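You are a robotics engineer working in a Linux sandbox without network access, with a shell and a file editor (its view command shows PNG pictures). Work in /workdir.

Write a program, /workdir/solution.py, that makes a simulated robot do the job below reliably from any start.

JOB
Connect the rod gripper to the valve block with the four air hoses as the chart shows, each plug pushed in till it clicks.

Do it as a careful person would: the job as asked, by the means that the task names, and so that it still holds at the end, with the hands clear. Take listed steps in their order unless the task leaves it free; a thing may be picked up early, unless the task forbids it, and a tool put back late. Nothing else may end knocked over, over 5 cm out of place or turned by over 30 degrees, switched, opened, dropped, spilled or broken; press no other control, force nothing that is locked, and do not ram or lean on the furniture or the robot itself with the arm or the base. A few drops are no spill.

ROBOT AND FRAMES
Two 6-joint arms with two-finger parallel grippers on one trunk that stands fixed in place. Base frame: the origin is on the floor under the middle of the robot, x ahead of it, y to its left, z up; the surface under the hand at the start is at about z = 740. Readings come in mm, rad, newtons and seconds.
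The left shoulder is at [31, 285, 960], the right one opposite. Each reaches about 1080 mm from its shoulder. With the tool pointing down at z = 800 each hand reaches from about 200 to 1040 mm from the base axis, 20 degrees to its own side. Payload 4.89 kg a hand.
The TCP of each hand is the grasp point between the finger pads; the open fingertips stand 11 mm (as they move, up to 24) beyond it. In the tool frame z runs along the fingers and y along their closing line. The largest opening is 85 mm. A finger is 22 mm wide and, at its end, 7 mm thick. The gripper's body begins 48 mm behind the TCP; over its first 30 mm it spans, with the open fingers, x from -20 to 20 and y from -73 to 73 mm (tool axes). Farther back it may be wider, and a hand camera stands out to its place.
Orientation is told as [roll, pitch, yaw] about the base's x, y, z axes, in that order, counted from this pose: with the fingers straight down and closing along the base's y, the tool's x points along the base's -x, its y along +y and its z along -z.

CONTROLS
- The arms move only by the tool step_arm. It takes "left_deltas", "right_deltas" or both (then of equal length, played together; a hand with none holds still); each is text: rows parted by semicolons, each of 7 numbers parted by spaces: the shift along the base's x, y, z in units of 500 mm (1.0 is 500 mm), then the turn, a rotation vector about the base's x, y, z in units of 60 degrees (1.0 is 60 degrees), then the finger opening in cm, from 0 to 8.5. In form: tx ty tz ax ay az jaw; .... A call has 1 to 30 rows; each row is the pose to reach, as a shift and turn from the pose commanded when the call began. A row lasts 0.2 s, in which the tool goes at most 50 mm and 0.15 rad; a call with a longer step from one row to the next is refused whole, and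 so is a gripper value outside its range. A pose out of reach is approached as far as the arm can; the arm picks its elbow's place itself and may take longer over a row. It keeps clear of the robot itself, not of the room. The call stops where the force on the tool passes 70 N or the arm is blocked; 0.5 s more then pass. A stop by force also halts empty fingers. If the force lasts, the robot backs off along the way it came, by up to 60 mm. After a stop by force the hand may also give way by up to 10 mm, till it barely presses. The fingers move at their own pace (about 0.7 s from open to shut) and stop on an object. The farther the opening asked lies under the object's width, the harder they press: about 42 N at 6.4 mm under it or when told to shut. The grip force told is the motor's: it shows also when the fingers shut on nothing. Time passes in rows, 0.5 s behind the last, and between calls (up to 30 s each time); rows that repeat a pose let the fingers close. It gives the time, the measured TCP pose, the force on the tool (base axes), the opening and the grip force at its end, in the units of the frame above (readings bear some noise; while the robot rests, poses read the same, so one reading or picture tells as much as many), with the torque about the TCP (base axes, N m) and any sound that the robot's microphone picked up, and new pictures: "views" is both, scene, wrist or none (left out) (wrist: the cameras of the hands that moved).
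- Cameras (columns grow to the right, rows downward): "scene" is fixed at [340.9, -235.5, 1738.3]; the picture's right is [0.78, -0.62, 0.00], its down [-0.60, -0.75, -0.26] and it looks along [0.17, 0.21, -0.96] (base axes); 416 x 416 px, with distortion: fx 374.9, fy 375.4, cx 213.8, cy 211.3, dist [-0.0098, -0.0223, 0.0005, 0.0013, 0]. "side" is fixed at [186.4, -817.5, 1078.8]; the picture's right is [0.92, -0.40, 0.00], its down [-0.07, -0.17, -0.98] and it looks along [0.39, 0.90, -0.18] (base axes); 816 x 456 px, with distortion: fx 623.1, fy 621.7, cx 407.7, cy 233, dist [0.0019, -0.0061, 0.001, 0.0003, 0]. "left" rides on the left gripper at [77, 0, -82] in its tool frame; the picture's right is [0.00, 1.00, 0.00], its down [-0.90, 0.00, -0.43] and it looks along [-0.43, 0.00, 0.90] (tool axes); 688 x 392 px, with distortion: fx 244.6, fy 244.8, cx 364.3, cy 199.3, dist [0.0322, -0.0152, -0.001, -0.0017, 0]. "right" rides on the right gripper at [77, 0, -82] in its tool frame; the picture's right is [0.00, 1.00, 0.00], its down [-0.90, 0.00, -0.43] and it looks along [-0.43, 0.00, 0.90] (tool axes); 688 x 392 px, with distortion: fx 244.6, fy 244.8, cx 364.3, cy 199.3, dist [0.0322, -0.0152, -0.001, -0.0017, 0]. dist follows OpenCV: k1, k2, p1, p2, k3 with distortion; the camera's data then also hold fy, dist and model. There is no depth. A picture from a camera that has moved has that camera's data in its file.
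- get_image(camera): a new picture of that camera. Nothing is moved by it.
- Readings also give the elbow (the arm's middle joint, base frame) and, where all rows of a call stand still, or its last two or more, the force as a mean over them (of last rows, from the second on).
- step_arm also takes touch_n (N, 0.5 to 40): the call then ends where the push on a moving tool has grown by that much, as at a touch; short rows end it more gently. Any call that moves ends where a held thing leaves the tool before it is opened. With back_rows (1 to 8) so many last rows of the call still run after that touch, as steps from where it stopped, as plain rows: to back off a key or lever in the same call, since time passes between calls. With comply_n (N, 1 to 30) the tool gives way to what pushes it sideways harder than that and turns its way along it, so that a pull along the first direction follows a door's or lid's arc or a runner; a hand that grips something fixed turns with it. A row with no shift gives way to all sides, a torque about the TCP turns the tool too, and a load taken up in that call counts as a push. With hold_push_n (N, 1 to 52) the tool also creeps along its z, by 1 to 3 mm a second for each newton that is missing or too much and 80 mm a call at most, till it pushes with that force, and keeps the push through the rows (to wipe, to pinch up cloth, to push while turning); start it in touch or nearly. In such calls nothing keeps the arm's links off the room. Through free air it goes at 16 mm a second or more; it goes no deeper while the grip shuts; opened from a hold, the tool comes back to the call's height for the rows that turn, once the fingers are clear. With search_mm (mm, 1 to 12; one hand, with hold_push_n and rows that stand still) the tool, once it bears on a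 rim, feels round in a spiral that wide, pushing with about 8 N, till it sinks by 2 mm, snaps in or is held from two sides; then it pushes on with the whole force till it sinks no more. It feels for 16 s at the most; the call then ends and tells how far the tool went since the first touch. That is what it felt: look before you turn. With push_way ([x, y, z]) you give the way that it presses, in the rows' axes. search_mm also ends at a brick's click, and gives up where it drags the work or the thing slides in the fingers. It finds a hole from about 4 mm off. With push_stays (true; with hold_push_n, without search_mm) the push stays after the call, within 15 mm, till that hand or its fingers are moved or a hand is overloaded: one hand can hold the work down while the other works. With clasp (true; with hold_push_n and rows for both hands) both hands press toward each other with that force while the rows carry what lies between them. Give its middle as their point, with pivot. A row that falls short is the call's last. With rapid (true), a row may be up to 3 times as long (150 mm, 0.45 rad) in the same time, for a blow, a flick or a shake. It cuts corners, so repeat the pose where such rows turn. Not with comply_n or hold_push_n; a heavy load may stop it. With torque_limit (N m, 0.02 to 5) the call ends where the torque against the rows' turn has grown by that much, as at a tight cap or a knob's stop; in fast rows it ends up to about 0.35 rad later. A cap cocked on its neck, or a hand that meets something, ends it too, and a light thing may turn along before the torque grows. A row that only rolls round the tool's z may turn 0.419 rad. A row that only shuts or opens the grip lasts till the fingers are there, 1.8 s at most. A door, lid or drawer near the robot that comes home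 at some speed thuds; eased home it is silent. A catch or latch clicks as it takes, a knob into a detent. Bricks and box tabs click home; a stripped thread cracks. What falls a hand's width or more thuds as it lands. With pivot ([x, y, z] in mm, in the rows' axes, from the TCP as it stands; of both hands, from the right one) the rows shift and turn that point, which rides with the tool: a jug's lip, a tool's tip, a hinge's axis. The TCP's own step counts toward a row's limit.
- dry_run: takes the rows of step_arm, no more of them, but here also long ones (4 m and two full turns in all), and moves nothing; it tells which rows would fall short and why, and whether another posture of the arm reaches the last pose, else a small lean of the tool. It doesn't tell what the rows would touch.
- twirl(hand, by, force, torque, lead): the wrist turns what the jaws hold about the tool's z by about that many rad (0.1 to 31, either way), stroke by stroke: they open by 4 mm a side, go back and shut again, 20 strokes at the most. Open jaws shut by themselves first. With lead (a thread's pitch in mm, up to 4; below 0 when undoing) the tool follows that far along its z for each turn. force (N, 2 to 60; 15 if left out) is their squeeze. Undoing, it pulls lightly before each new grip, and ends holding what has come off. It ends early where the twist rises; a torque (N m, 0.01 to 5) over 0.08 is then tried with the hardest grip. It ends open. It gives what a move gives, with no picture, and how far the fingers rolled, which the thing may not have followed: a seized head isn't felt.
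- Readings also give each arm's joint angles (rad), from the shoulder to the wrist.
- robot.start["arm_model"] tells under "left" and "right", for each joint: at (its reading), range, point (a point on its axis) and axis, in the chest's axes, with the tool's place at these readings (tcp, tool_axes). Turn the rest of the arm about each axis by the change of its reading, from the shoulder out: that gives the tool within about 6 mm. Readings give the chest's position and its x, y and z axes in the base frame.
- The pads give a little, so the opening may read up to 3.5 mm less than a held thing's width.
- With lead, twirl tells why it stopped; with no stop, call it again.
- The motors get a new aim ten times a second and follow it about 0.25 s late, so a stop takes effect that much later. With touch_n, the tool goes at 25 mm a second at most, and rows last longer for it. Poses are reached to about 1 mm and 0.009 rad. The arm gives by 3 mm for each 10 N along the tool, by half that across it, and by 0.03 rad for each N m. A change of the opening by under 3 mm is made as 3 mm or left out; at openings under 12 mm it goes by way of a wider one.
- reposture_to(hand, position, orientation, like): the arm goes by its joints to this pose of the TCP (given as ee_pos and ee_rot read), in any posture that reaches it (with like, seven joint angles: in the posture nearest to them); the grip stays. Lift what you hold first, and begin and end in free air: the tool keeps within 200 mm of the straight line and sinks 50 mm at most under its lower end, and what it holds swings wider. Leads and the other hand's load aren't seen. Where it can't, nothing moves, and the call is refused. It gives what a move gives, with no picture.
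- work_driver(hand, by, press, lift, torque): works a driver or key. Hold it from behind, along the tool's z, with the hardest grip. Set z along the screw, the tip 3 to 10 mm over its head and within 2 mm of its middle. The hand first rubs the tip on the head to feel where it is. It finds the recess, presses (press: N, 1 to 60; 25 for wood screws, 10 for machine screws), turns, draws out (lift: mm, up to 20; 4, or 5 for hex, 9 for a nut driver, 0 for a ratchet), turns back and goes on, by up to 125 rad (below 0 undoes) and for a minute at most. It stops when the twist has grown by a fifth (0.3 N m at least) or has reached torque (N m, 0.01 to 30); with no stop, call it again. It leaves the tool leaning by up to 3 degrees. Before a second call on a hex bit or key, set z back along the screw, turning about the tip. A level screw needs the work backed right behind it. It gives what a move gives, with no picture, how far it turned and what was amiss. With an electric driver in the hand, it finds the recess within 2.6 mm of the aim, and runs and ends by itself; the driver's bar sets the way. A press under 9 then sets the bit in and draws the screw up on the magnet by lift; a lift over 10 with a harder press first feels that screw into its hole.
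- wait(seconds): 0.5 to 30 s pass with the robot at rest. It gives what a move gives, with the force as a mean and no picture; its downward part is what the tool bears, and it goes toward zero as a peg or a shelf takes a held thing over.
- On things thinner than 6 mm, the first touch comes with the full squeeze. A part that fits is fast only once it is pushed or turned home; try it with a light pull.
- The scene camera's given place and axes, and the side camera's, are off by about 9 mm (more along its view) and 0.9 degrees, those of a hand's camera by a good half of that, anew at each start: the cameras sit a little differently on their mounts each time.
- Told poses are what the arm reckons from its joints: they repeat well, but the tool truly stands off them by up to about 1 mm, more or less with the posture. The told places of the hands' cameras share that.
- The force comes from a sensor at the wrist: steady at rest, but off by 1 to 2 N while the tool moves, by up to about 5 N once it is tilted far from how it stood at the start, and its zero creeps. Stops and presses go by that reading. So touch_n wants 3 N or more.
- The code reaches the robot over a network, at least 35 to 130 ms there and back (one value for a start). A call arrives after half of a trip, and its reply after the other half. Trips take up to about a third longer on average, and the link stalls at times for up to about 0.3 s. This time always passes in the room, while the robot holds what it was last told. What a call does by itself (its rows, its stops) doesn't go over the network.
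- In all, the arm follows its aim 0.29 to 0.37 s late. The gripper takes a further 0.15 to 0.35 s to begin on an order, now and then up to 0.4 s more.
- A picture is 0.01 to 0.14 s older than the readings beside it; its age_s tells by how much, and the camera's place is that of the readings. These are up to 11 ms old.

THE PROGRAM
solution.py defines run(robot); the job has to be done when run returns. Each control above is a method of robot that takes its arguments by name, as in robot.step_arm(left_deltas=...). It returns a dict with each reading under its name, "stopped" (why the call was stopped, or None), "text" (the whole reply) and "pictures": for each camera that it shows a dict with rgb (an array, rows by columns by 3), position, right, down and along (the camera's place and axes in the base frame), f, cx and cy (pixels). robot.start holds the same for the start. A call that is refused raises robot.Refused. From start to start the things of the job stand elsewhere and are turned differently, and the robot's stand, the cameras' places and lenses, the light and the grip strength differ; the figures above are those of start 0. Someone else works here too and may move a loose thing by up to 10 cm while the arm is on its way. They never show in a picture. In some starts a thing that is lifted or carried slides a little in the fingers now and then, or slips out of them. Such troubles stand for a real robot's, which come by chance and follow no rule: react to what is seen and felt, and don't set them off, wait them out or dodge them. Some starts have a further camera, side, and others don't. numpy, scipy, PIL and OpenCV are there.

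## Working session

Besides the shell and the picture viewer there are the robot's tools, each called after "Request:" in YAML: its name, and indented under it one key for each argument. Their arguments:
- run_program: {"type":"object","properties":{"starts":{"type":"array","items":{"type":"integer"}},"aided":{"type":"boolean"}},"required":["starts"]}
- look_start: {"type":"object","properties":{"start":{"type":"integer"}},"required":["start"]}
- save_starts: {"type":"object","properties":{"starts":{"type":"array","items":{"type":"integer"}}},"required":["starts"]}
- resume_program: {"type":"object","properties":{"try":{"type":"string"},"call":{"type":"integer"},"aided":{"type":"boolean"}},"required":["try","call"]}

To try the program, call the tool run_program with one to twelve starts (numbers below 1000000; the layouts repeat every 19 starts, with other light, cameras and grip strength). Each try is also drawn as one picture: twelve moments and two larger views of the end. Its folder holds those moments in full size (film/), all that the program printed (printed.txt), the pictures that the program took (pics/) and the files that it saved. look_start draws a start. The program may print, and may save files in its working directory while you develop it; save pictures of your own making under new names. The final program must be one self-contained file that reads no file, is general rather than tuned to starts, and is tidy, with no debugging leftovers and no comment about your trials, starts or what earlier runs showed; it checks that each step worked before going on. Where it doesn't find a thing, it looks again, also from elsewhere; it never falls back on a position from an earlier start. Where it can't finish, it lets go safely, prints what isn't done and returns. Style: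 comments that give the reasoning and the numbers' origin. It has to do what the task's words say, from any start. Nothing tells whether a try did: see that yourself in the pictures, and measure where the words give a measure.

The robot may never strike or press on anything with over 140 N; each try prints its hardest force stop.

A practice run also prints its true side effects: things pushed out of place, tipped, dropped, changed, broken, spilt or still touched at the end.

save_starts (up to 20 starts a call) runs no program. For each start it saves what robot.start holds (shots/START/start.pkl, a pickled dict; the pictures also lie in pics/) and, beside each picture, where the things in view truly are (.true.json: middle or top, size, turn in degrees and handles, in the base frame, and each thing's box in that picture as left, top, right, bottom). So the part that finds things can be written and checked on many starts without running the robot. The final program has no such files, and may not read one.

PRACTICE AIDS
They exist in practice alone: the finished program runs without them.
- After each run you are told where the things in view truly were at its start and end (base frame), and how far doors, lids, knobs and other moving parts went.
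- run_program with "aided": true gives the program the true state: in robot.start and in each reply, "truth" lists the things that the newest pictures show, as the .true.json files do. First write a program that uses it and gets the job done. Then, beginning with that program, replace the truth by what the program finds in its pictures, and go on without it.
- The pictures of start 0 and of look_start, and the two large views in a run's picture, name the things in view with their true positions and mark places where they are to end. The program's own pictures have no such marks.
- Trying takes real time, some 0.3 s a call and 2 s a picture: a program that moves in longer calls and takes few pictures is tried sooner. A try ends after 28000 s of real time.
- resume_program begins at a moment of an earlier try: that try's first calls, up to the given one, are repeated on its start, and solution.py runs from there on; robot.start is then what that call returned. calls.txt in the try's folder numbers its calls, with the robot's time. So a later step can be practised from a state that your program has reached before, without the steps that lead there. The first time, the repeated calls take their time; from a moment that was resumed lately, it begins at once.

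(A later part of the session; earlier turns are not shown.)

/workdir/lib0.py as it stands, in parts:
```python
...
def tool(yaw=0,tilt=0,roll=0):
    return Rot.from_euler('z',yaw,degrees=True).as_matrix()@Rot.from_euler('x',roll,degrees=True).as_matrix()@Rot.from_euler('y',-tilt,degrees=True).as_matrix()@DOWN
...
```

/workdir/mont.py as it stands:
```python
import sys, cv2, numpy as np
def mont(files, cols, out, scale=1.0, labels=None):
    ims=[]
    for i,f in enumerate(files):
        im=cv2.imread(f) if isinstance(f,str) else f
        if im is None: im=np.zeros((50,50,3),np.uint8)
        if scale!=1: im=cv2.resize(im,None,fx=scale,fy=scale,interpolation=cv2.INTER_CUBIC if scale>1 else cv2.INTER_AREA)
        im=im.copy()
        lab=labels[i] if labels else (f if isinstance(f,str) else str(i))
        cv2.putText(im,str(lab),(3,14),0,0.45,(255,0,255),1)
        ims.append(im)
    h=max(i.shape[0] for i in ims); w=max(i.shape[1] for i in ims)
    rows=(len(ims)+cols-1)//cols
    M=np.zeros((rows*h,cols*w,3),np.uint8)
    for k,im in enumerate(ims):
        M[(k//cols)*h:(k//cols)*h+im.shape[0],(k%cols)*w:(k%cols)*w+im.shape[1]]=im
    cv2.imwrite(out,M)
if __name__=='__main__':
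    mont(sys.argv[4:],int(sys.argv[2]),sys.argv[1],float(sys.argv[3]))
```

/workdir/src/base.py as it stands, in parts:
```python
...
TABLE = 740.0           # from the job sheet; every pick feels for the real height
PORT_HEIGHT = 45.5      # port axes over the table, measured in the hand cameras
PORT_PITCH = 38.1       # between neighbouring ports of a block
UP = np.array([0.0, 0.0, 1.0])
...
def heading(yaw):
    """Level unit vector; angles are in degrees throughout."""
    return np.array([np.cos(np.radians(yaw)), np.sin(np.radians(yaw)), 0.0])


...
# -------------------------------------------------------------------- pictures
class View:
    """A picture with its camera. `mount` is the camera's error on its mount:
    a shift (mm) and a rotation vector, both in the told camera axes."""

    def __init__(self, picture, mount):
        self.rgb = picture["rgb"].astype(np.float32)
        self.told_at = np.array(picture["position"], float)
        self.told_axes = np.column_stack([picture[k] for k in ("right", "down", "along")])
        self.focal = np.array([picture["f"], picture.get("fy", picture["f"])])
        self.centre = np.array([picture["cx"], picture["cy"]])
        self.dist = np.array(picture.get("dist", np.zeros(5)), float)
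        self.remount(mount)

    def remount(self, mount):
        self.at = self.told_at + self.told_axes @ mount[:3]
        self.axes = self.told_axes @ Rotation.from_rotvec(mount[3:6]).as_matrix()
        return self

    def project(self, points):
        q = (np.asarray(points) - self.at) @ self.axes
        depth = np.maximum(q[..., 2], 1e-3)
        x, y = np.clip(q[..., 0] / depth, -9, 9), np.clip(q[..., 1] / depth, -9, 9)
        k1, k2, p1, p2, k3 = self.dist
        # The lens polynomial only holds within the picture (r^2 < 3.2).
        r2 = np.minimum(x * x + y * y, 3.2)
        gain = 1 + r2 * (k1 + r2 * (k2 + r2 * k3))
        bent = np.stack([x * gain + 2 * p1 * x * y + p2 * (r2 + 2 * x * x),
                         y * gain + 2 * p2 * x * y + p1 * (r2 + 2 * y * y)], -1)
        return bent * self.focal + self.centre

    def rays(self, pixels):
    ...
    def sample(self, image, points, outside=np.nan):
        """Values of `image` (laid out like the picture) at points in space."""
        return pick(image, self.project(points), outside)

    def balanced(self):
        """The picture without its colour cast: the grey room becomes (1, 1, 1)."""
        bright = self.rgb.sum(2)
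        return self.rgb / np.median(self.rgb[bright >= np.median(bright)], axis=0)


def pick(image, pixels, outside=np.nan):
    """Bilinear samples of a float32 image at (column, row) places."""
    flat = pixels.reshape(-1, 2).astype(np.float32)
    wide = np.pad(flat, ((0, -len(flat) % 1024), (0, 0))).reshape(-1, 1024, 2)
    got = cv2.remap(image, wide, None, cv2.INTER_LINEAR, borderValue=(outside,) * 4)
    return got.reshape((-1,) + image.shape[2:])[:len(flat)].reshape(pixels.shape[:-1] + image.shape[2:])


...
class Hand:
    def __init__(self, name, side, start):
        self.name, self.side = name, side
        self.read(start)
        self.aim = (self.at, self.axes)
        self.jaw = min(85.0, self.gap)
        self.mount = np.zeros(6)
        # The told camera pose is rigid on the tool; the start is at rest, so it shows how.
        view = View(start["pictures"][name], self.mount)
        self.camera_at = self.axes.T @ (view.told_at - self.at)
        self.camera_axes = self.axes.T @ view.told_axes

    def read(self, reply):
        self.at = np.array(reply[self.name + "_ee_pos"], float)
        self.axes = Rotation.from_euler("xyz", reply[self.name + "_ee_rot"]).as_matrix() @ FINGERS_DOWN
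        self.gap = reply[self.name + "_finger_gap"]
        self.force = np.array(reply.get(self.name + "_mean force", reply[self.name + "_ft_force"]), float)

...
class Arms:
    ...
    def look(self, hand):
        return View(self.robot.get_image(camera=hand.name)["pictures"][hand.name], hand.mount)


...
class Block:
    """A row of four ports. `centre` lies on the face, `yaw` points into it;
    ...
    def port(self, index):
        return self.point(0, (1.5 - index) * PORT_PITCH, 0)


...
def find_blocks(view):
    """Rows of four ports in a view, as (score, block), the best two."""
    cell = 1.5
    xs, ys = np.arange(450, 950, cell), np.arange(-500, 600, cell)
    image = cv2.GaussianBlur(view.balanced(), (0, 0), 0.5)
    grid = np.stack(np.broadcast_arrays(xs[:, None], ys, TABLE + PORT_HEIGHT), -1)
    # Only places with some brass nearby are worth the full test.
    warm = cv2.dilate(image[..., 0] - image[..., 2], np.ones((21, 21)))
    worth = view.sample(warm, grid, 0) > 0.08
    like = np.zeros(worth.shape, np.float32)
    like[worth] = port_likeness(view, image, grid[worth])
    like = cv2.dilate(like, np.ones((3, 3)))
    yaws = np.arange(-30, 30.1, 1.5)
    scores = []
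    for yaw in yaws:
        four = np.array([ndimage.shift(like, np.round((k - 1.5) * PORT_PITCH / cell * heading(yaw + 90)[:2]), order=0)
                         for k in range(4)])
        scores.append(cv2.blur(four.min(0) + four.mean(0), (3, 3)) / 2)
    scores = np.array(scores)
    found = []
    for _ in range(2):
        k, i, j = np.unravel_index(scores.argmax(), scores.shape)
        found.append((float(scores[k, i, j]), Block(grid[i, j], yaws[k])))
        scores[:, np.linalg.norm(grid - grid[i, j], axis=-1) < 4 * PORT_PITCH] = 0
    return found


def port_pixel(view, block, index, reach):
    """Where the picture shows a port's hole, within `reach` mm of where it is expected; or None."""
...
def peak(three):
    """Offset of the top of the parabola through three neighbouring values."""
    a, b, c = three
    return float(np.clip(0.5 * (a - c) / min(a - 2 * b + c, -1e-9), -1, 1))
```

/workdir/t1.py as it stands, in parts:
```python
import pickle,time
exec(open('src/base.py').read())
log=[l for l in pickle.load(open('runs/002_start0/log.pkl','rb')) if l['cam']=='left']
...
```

View /workdir/v/a.png

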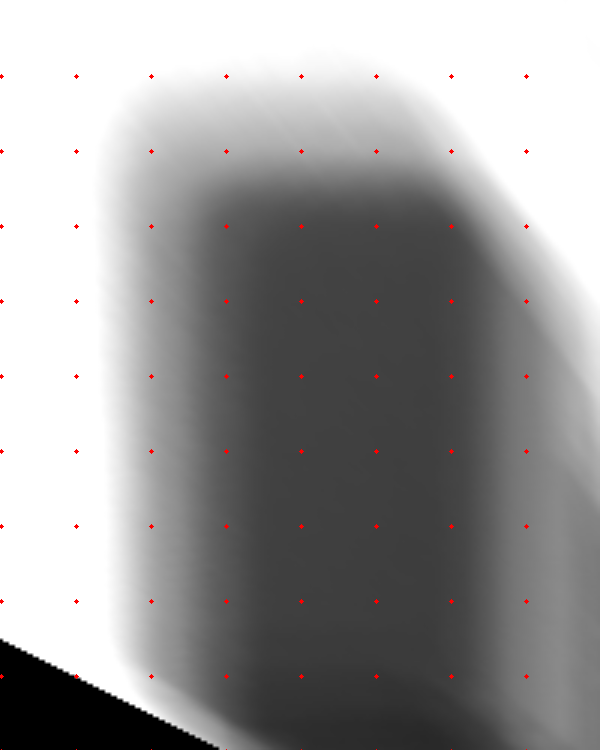

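```bash
cd /workdir; python3 - <<'E'
s=open('src/base.py').read()
a=s.index('class View:'); b=s.index('    def project(self')
s=s[:a]+'''class View:
    """A hand camera's picture, with the pose that the tool had. The camera's
    pose follows from the tool's, so that what is seen is true to the fingers."""

    def __init__(self, picture, tool, camera):
        self.rgb = picture["rgb"].astype(np.float32)
        # The room is grey, so its brighter half shows the camera's colour cast.
        light = self.rgb.sum(2)
        self.rgb /= np.median(self.rgb[light >= np.median(light)], axis=0)
        self.focal = np.array([picture["f"], picture.get("fy", picture["f"])])
        self.centre = np.array([picture["cx"], picture["cy"]])
        self.dist = np.array(picture.get("dist", np.zeros(5)), float)
        self.tool = tool
        self.mount(camera)

    def mount(self, camera):
        """`camera` is its (place, axes) in the tool's frame."""
        self.at, self.axes = self.from_tool(camera[0]), self.tool[1] @ camera[1]

    def from_tool(self, points):
        return self.tool[0] + np.asarray(points) @ self.tool[1].T

'''+s[b:]
a=s.index('    def balanced(self'); b=s.index('def pick(image')
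s=s[:a].rstrip()+'\n\n\n'+s[b:]
s=s.replace('view.balanced()','view.rgb')
a=s.index('        self.mount = np.zeros(6)'); b=s.index('    def read(self')
s=s[:a]+'''        told = start["pictures"][name]
        self.camera = (self.axes.T @ (told["position"] - self.at),
                       self.axes.T @ np.column_stack([told[k] for k in ("right", "down", "along")]))

'''+s[b:]
s=s.replace('''        return View(self.robot.get_image(camera=hand.name)["pictures"][hand.name], hand.mount)''','''        picture = self.robot.get_image(camera=hand.name)["pictures"][hand.name]
        return View(picture, (hand.at, hand.axes), hand.camera)''')
open('src/base.py','w').write(s)
E
cat > src/calib.py <<'E'


# ------------------------------------------------- the hand cameras' true poses
def pad_outline(gap):
    """Points on the outline of the open finger pads (tool frame), and points just
    outside of them. Pads are 22 wide and end 11 beyond the TCP; their corners are round."""
    on, off = [], []
    for side in (-1, 1):
        y = side * gap / 2
        for x in np.linspace(-5, 6, 6):             # the tip's edge
            on.append((x, y, 11)), off.append((x, y, 12))
        for z in np.linspace(-20, 4, 9):            # the edge away from the camera
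            on.append((-11, y, z)), off.append((-12, y, z))
        for out in (2, 3, 4, 5):                    # the end of the pad's backing
            on.append((11, y + side * out, 11)), off.append((11, y + side * out, 12))
    return np.array(on, float), np.array(off, float)


def pad_normals(view, on, off):
    """Pixels of the outline's points and the outline's outward normals there."""
    pixels = view.project(view.from_tool(on))
    along = np.cross(off - on, np.where(on[:, :1] == 11, [1, 0, 0], [0, 1, 0]))
    tangent = view.project(view.from_tool(on + along)) - pixels
    normal = tangent[:, ::-1] * [1, -1] / np.linalg.norm(tangent, axis=1, keepdims=True)
    outward = np.sum(normal * (view.project(view.from_tool(off)) - pixels), 1, keepdims=True)
    return pixels, normal * np.sign(outward)


def silhouette(views):
    """The fingers stay dark from picture to picture while their background changes."""
    return np.minimum(np.max([v.rgb.mean(2) for v in views], 0), 0.9)


def roughly_mounted(camera, views, gap):
    """The camera shifted (by up to 20 mm) till the pads' outline fits its pictures."""
    view, image = views[-1], silhouette(views)
    view.mount(camera)
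    on, off = pad_outline(gap)
    normal = pad_normals(view, on, off)[1]
    shift = np.zeros(3)
    for half, cell, reach in ((20, 1.25, 2.5), (1.5, 0.25, 1.2)):
        shifts = shift + np.array(list(itertools.product(np.arange(-half, half + 0.01, cell), repeat=3)))
        pixels = view.project(view.from_tool(on - shifts[:, None]))
        step = pick(image, pixels + reach * normal, 0) - pick(image, pixels - reach * normal, 1)
        shift = shifts[step.mean(1).argmax()]
    return camera[0] + shift, camera[1]


def pad_edges(views, gap):
    """The pads' outline as seen: (tool-frame points, pixels, normals)."""
    on, off = pad_outline(gap)
    pixels, normal = pad_normals(views[-1], on, off)
    offsets = np.arange(-5, 5.01, 0.25)
    profile = pick(silhouette(views), pixels[:, None] + offsets[:, None] * normal[:, None], 0)
    slope = ndimage.gaussian_filter1d(profile, 3, axis=1, order=1, mode="nearest")
    best = slope[:, 1:-1].argmax(1) + 1
    found = np.array([offsets[k] + 0.25 * peak(row[k - 1:k + 2]) for row, k in zip(slope, best)])
    return on, pixels + found[:, None] * normal, normal


def calibrate(camera, views, block, gap):
    """The camera's pose on the tool and the block's pose, from views of the block.

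    The ports, seen from several places, fix how the camera is turned; the pads'
    outline fixes where it sits. Returns (camera, block), or None if too few ports showed."""
    def unpack(x):
        return (camera[0] + x[:3], camera[1] @ Rotation.from_rotvec(x[3:6], degrees=True).as_matrix()), \
            Block(x[6:9], x[9])

    def misfit(x):
        mounted, moved = unpack(x)
        for view in views:
            view.mount(mounted)
        ports = np.concatenate([view.project(moved.port(k)) - pixel for view, k, pixel in seen])
        pads = np.sum((views[-1].project(views[-1].from_tool(on)) - edge) * normal, 1)
        # Spreads: 0.3 px for what is seen, 0.6 degrees for the mount (job sheet).
        return np.concatenate([ports / 0.3, pads / 0.3, x[3:6] / 0.6])

    x = np.concatenate([np.zeros(6), block.centre, [block.yaw]])
    for view in views:
        view.mount(camera)
    for reach in (12, 3):
        seen = [(view, k, port_pixel(view, unpack(x)[1], k, reach)) for view in views for k in range(4)]
        seen = [entry for entry in seen if entry[2] is not None]
        if len(seen) < 8 or len({k for _, k, _ in seen}) < 4:
            return None
        on, edge, normal = pad_edges(views, gap)
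        x = optimize.least_squares(misfit, x, loss="soft_l1").x
        error = np.median(abs(misfit(x))) * 0.3
    return unpack(x) if error < 0.6 else None
E
cat > t2.py <<'E'
import pickle,time,sys
exec(open('src/base.py').read()+open('src/calib.py').read())
np.set_printoptions(precision=2,suppress=True,linewidth=200)
from mont import mont
ims=[];out={}
for s in range(10):
  D=pickle.load(open(f'runs/006_start{s}/log.pkl','rb')); st=pickle.load(open(f'shots/{s}/start.pkl','rb'))
  for cam in('left','right'):
    log=[l for l in D['log'] if l['cam']==cam]; c0=log[0]['cam0']
    views=[View(l['pic'],(l['at'],l['axes']),c0) for l in log]
    v0=View(st['pictures'][cam],(log[0]['at'],log[0]['axes']),c0)
    c1=roughly_mounted(c0,[v0,views[0]],log[0]['gap']); views[0].mount(c1)
    f=sorted(find_blocks(views[0]),key=lambda a:-a[1].centre[1])
    b0=f[0 if cam=='left' else 1][1]
    c2,b=calibrate(c1,views[:5],b0,log[0]['gap'])
    other=calibrate(c2,views[:5],Block(b.centre+[0,-224 if cam=='left' else 224,0],0),log[0]['gap'])[1]
    on,edge,n=pad_edges(views[:5],log[0]['gap']);e=np.sum((views[4].project(views[4].from_tool(on))-edge)*n,1)
    print(s,cam[0],c1[0]-c0[0],c2[0]-c0[0],Rotation.from_matrix(c0[1].T@c2[1]).as_rotvec(degrees=True),b0.centre-b.centre,b.centre,round(b.yaw,2),other.centre,e[:6].mean().round(2),e[6:15].mean().round(2),e[15:19].mean().round(2),e.std().round(2))
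    out[s,cam]=(c2,b.centre,b.yaw)
pickle.dump(out,open('cal.pkl','wb'))
E
time python3 t2.py
```

```text
0 l [-5.25  0.25  3.75] [-5.35 -1.44  3.96] [ 0.27  0.84 -0.1 ] [ 2.26 -6.4  -0.06] [665.24  61.4  785.56] 0.07 [ 666.04 -163.14  785.55] -0.29 0.29 4.27 1.7
0 r [-3.75  3.   -2.  ] [-3.54  2.85 -1.41] [0.08 0.17 0.24] [-0.69 -1.43  0.88] [ 665.19 -162.57  784.62] 0.05 [666.07  62.2  784.44] -0.7 0.38 3.62 1.56
1 l [-4.25 -7.5   8.5 ] [-3.51 -6.97  9.49] [-0.55 -0.19  0.12] [-5.92  1.85  0.16] [665.92  62.15 785.34] -0.12 [ 666.11 -162.85  784.7 ] -0.5 0.34 3.84 1.71
1 r [-4.    3.75  1.75] [-4.38  3.12  1.68] [ 0.52  0.09 -0.51] [7.22 1.29 0.13] [ 664.78 -162.29  785.37] 0.04 [664.75  61.4  785.05] -0.48 0.39 3.81 1.56
2 l [-1.5 -1.  -0.5] [-0.88 -0.97  0.07] [-0.05  0.08  0.17] [ 0.06 -0.72  0.48] [565.44  61.72 785.02] 0.22 [ 566.49 -162.26  784.21] -0.56 0.38 4.17 1.67
2 r [-3.75  2.   -1.5 ] [-3.28  1.07 -0.71] [-0.09  0.41  0.  ] [-1.88 -2.07  0.73] [ 564.38 -161.93  784.77] -0.04 [564.23  62.28 785.03] -0.92 0.36 3.35 1.57
3 l [  3.     2.75 -10.25] [ 3.59  3.66 -9.37] [-0.14 -0.39  0.04] [-2.08  2.55  0.72] [615.58 211.45 784.78] 0.08 [615.33 -12.65 784.73] -0.73 0.47 3.3 1.51
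3 r [ 0.   -0.25  1.  ] [ 0.06 -0.49  1.25] [ 0.18  0.08 -0.12] [2.57 1.1  0.44] [615.43 -12.1  785.06] -0.16 [616.4  211.84 784.86] -1.25 0.4 2.53 1.47
4 l [-5.25  5.5   5.25] [-4.73  3.88  6.09] [-0.18  0.36 -1.05] [-4.57 -0.05  0.06] [615.07 112.05 785.44] 0.22 [ 616.   -111.14  785.37] 0.05 0.03 0.21 1.59
4 r [-2.25 -1.   -1.75] [-1.85 -0.85 -0.91] [-0.    0.29  0.71] [-2.38 -3.59  1.37] [ 614.38 -112.41  784.13] -0.47 [615.67 111.55 784.71] -1.19 0.39 3.06 1.55
5 l [-2.   -8.25  2.  ] [-1.6  -8.56  2.5 ] [-0.06 -0.03 -0.34] [-2.81  1.96  0.5 ] [614.81 111.54 785.  ] -0.03 [ 615.06 -111.6   785.19] -0.38 0.26 3.98 1.68
5 r [ 0.75 -2.25  1.5 ] [ 1.01 -2.07  2.52] [ 0.03 -0.11 -0.23] [0.93 1.16 0.6 ] [ 615.57 -112.66  784.9 ] -0.7 [617.17 111.18 784.99] -1.56 0.41 2.2 1.51
6 l [0.75 1.   7.5 ] [1.14 1.4  8.13] [-0.04 -0.28 -0.04] [-0.56  1.5  -0.15] [566.06 211.   785.65] 0.03 [566.25 -12.99 785.26] -0.66 0.39 4.25 1.78Traceback (most recent call last):
  File "/workdir/t2.py", line 16, in <module>
    other=calibrate(c2,views[:5],Block(b.centre+[0,-224 if cam=='left' else 224,0],0),log[0]['gap'])[1]
          ~~~~~~~~~~~~~~~~~~~~~~~~~~~~~~~~~~~~~~~~~~~~~~~~~~~~~~~~~~~~~~~~~~~~~~~~~~~~~~~~~~~~~~~~~~^^^
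TypeError: 'NoneType' object is not subscriptable

real	0m24.563s
user	0m23.289s
sys	0m1.630s
```

```bash
cd /workdir; python3 - <<'E'
s=open('src/calib.py').read()
s=s.replace('''        for out in (2, 3, 4, 5):                    # the end of the pad's backing
            on.append((11, y + side * out, 11)), off.append((11, y + side * out, 12))''','''        for out in (0, 1, 2, 3):                    # across the round corner near the camera
            on.append((10, y + side * out, 9.1)), off.append((10, y + side * out, 10.1))''').replace('on[:, :1] == 11','on[:, :1] == 10')
open('src/calib.py','w').write(s)
s=open('t2.py').read()
s=s.replace("    other=calibrate","    #").replace("other.centre,","").replace("e[:6].mean().round(2),e[6:15].mean().round(2),e[15:19].mean().round(2)","np.array([np.r_[e[a:b],e[19+a:19+b]].mean() for a,b in((0,3),(3,6),(6,10),(10,15),(15,19))])").replace("c1[0]-c0[0],c2[0]-c0[0]","c2[0]-c1[0],c2[0]")
open('t2.py','w').write(s)
E
python3 t2.py
```

```text
0 l [-0.47 -1.67 -0.2 ] [ 71.93  -0.47 -76.9 ] [ 0.25  0.83 -0.09] [ 2.2  -6.38 -0.34] [665.3   61.38 785.84] 0.07 [-0.16 -0.29  0.21  0.18  0.3 ] 0.23
0 r [-0.19 -0.04  0.03] [ 72.91   3.11 -83.63] [0.07 0.15 0.32] [-0.64 -1.44  0.4 ] [ 665.14 -162.56  785.1 ] -0.07 [-0.16 -0.26  0.22  0.18  0.29] 0.24
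1 l [0.53 0.41 0.65] [ 74.38  -7.39 -71.55] [-0.53 -0.17  0.01] [-5.83  1.87 -0.26] [665.83  62.13 785.76] 0.07 [-0.12 -0.22  0.12  0.11  0.27] 0.24
1 r [-0.55 -0.56 -0.56] [ 72.25   3.59 -80.06] [ 0.5   0.08 -0.45] [ 5.71  1.26 -0.28] [ 664.79 -162.26  785.78] -0.07 [-0.15 -0.23  0.21  0.15  0.22] 0.2
2 l [0.09 0.09 0.25] [ 77.19  -0.86 -80.8 ] [-0.1   0.05  0.2 ] [-1.53 -0.67  0.24] [565.53  61.67 785.26] 0.17 [-0.3  -0.41  0.32  0.3   0.53] 0.37
2 r [ 0.09 -0.98  0.25] [ 73.29   1.52 -82.9 ] [-0.14  0.43 -0.03] [-1.98 -2.1   0.26] [ 564.48 -161.9   785.24] 0.01 [-0.21 -0.13  0.17  0.12  0.21] 0.21
3 l [0.21 0.83 0.59] [ 79.36   4.78 -90.26] [-0.17 -0.37 -0.01] [-2.07  1.05  0.22] [615.57 211.45 785.28] 0.17 [-0.28 -0.36  0.27  0.28  0.4 ] 0.32
3 r [-0.09 -0.31 -0.26] [ 76.61  -1.26 -80.81] [ 0.11  0.09 -0.17] [ 2.43  1.08 -0.08] [615.57 -12.08 785.58] -0.08 [-0.14 -0.29  0.16  0.22  0.25] 0.23
4 l [ 0.57 -1.55 -1.08] [ 73.28   4.2  -74.48] [-0.22  0.27 -0.87] [-6.21  1.58  0.1 ] [615.21 111.92 785.4 ] -0.08 [-0.25 -0.2   0.27  0.17  0.41] 0.28
4 r [ 0.09 -0.19  0.1 ] [ 74.59  -0.68 -83.  ] [-0.12  0.34  0.47] [-4.12 -3.53  0.69] [ 614.62 -112.47  784.81] -0.08 [-0.12 -0.3   0.14  0.14  0.47] 0.47
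5 l [ 0.02 -0.36  0.27] [ 75.07  -6.81 -78.33] [-0.08 -0.02 -0.36] [-2.84  1.94  0.13] [614.84 111.56 785.37] 0.01 [-0.27 -0.21  0.22  0.2   0.33] 0.26
5 r [ 0.21 -0.34  0.63] [ 77.48  -3.09 -79.65] [-0.13 -0.03 -0.55] [ 0.56  1.23 -0.12] [ 615.94 -112.73  785.62] -0.13 [-0.3  -0.21  0.16  0.21  0.31] 0.26
6 l [0.03 0.4  0.23] [ 79.07   2.05 -72.88] [-0.07 -0.28 -0.04] [-0.63  1.49 -0.42] [566.13 211.01 785.92] 0.01 [-0.17 -0.49  0.26  0.24  0.4 ] 0.34
6 r [-0.03 -0.09 -0.13] [ 71.6   -2.63 -68.79] [ 0.04 -0.02 -0.11] [-0.2  -0.15  0.25] [565.7  -12.35 785.25] 0.03 [-0.17 -0.25  0.16  0.18  0.31] 0.22
7 l [0.41 0.18 0.28] [ 80.06  -1.07 -87.02] [-0.3   0.08  0.41] [-1.68 -0.28 -0.3 ] [565.68 112.28 785.8 ] 0.07 [-0.19 -0.08  0.12  0.13  0.15] 0.17
7 r [-0.1  -0.19 -0.46] [ 73.63   3.81 -75.42] [-0.01  0.4   0.56] [-1.36 -3.63 -0.79] [ 565.36 -112.37  786.29] -0.06 [-0.16  0.    0.02  0.11  0.1 ] 0.13
8 l [-0.15 -0.9  -0.12] [ 83.81  -2.9  -82.7 ] [ 0.18  0.07 -0.75] [ 1.24  1.58 -0.76] [565.76 161.42 786.26] 0.05 [-0.13 -0.17  0.12  0.18  0.18] 0.18
8 r [0.38 0.87 0.01] [ 77.13   3.18 -73.94] [-0.43 -0.03  0.69] [-6.52 -3.32  0.49] [564.52 -61.68 785.01] -0.02 [-0.23 -0.36  0.23  0.23  0.41] 0.3
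9 l [-0.36 -0.77 -0.71] [ 77.64  -4.33 -86.66] [ 0.22  0.12 -0.51] [-0.58 -0.34 -0.23] [665.08  61.34 785.73] 0.07 [-0.16 -0.25  0.17  0.23  0.24] 0.24
9 r [0.36 0.16 0.29] [ 77.76  -2.21 -83.26] [-0.19  0.03  0.15] [-3.04 -0.38  0.29] [ 664.54 -162.12  785.21] -0.07 [-0.16 -0.22  0.23  0.17  0.27] 0.23
```

```bash
cd /workdir; sed -i 's/^PORT_HEIGHT = 45.5 /PORT_HEIGHT = 45.0 /; s/^PORT_PITCH = 38.1 /PORT_PITCH = 38.0 /' src/base.py
cat > t3.py <<'E'
import pickle,time,sys
exec(open('src/base.py').read()+open('src/calib.py').read())
np.set_printoptions(precision=2,suppress=True,linewidth=200)
from mont import mont
cal=pickle.load(open('cal.pkl','rb'));ims=[]
for s in range(10):
  D=pickle.load(open(f'runs/006_start{s}/log.pkl','rb'))
  for cam in('left','right'):
    log=[l for l in D['log'] if l['cam']==cam and l['tag']=='top']; c,bc,_=cal[s,cam]
    v=View(log[0]['pic'],(log[0]['at'],log[0]['axes']),c)
    o={}
    for t in log[0]['truth']:
        if 'plug' in t['name']:
            yaw=(t['yaw']+90+90)%180-90; p=np.array(t['centre'])-9*heading(yaw)
            a=v.sample(v.rgb,p+np.array([[0,0,0],[2,0,0],[-2,0,0],[0,2,0],[0,-2,0]])).mean(0)
            if not np.isnan(a).any(): o.setdefault(t['name'][:3],a)
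    print(s,cam[0],*[f'{k} {o[k]}' for k in sorted(o)])
    if (s,cam) in[(0,'right'),(3,'left'),(4,'left'),(7,'right'),(9,'right'),(2,'right')]:
        X,Y=np.meshgrid(np.arange(bc[0]+30,bc[0]-400,-1),np.arange(v.at[1]+300,v.at[1]-300,-1),indexing='ij')
        ims.append((np.clip(np.nan_to_num(v.sample(v.rgb,np.stack([X,Y,0*X+745],-1)))*170,0,255)).astype(np.uint8)[...,::-1])
mont(ims,3,'v/a.png')
E
python3 t3.py
```

```text
0 l bla [0.29 0.29 0.3 ] blu [0.44 0.77 1.17] red [1.   0.35 0.33] yel [1.22 1.01 0.32]
0 r bla [0.39 0.39 0.4 ] blu [0.39 0.73 1.13] red [0.97 0.39 0.38] yel [1.1  0.91 0.33]
1 l bla [0.34 0.35 0.36] blu [0.37 0.72 1.14] red [1.05 0.39 0.36] yel [1.25 1.04 0.36]
1 r bla [0.37 0.37 0.38] blu [0.37 0.69 1.08] red [0.94 0.34 0.31] yel [1.12 0.93 0.36]
2 l bla [0.39 0.39 0.4 ] blu [0.49 0.81 1.22] red [1.01 0.38 0.36] yel [1.16 0.96 0.33]
2 r bla [0.44 0.44 0.45] blu [0.4  0.74 1.14] red [0.95 0.35 0.33] yel [1.09 0.91 0.36]
3 l bla [0.44 0.44 0.47] blu [0.41 0.73 1.13] red [1.12 0.44 0.43] yel [1.23 0.99 0.34]
3 r bla [0.42 0.41 0.43] blu [0.42 0.73 1.15] red [1.05 0.41 0.39] yel [1.11 0.91 0.3 ]
4 l bla [0.22 0.22 0.24] blu [0.28 0.6  1.01] red [0.96 0.37 0.36] yel [1.14 0.93 0.29]
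4 r bla [0.34 0.34 0.35] blu [0.36 0.65 1.04] red [0.77 0.25 0.23] yel [1.01 0.82 0.27]
5 l bla [0.25 0.25 0.26] blu [0.43 0.76 1.21] red [0.96 0.32 0.3 ] yel [1.22 0.99 0.29]
5 r bla [0.31 0.31 0.33] blu [0.37 0.73 1.15] red [0.94 0.32 0.29] yel [1.12 0.92 0.31]
6 l bla [0.33 0.34 0.34] blu [0.39 0.69 1.08] red [0.98 0.32 0.3 ] yel [1.17 0.97 0.29]
6 r bla [0.44 0.44 0.45] blu [0.34 0.66 1.07] red [1.01 0.39 0.37] yel [0.99 0.81 0.22]
7 l bla [0.31 0.31 0.32] blu [0.46 0.76 1.19] red [1.06 0.43 0.41] yel [1.15 0.93 0.28]
7 r bla [0.33 0.33 0.33] blu [0.36 0.63 1.01] red [0.9  0.33 0.31] yel [0.99 0.79 0.2 ]
8 l bla [0.28 0.29 0.3 ] blu [0.37 0.66 1.03] red [0.98 0.35 0.33] yel [1.22 1.   0.32]
8 r bla [0.33 0.33 0.34] blu [0.38 0.71 1.11] red [1.01 0.38 0.37] yel [1.18 0.97 0.31]
9 l bla [0.42 0.41 0.43] blu [0.37 0.71 1.16] red [1.07 0.38 0.36] yel [1.27 1.04 0.31]
9 r bla [0.31 0.31 0.32] blu [0.46 0.78 1.2 ] red [0.91 0.32 0.29] yel [1.13 0.93 0.32]
```

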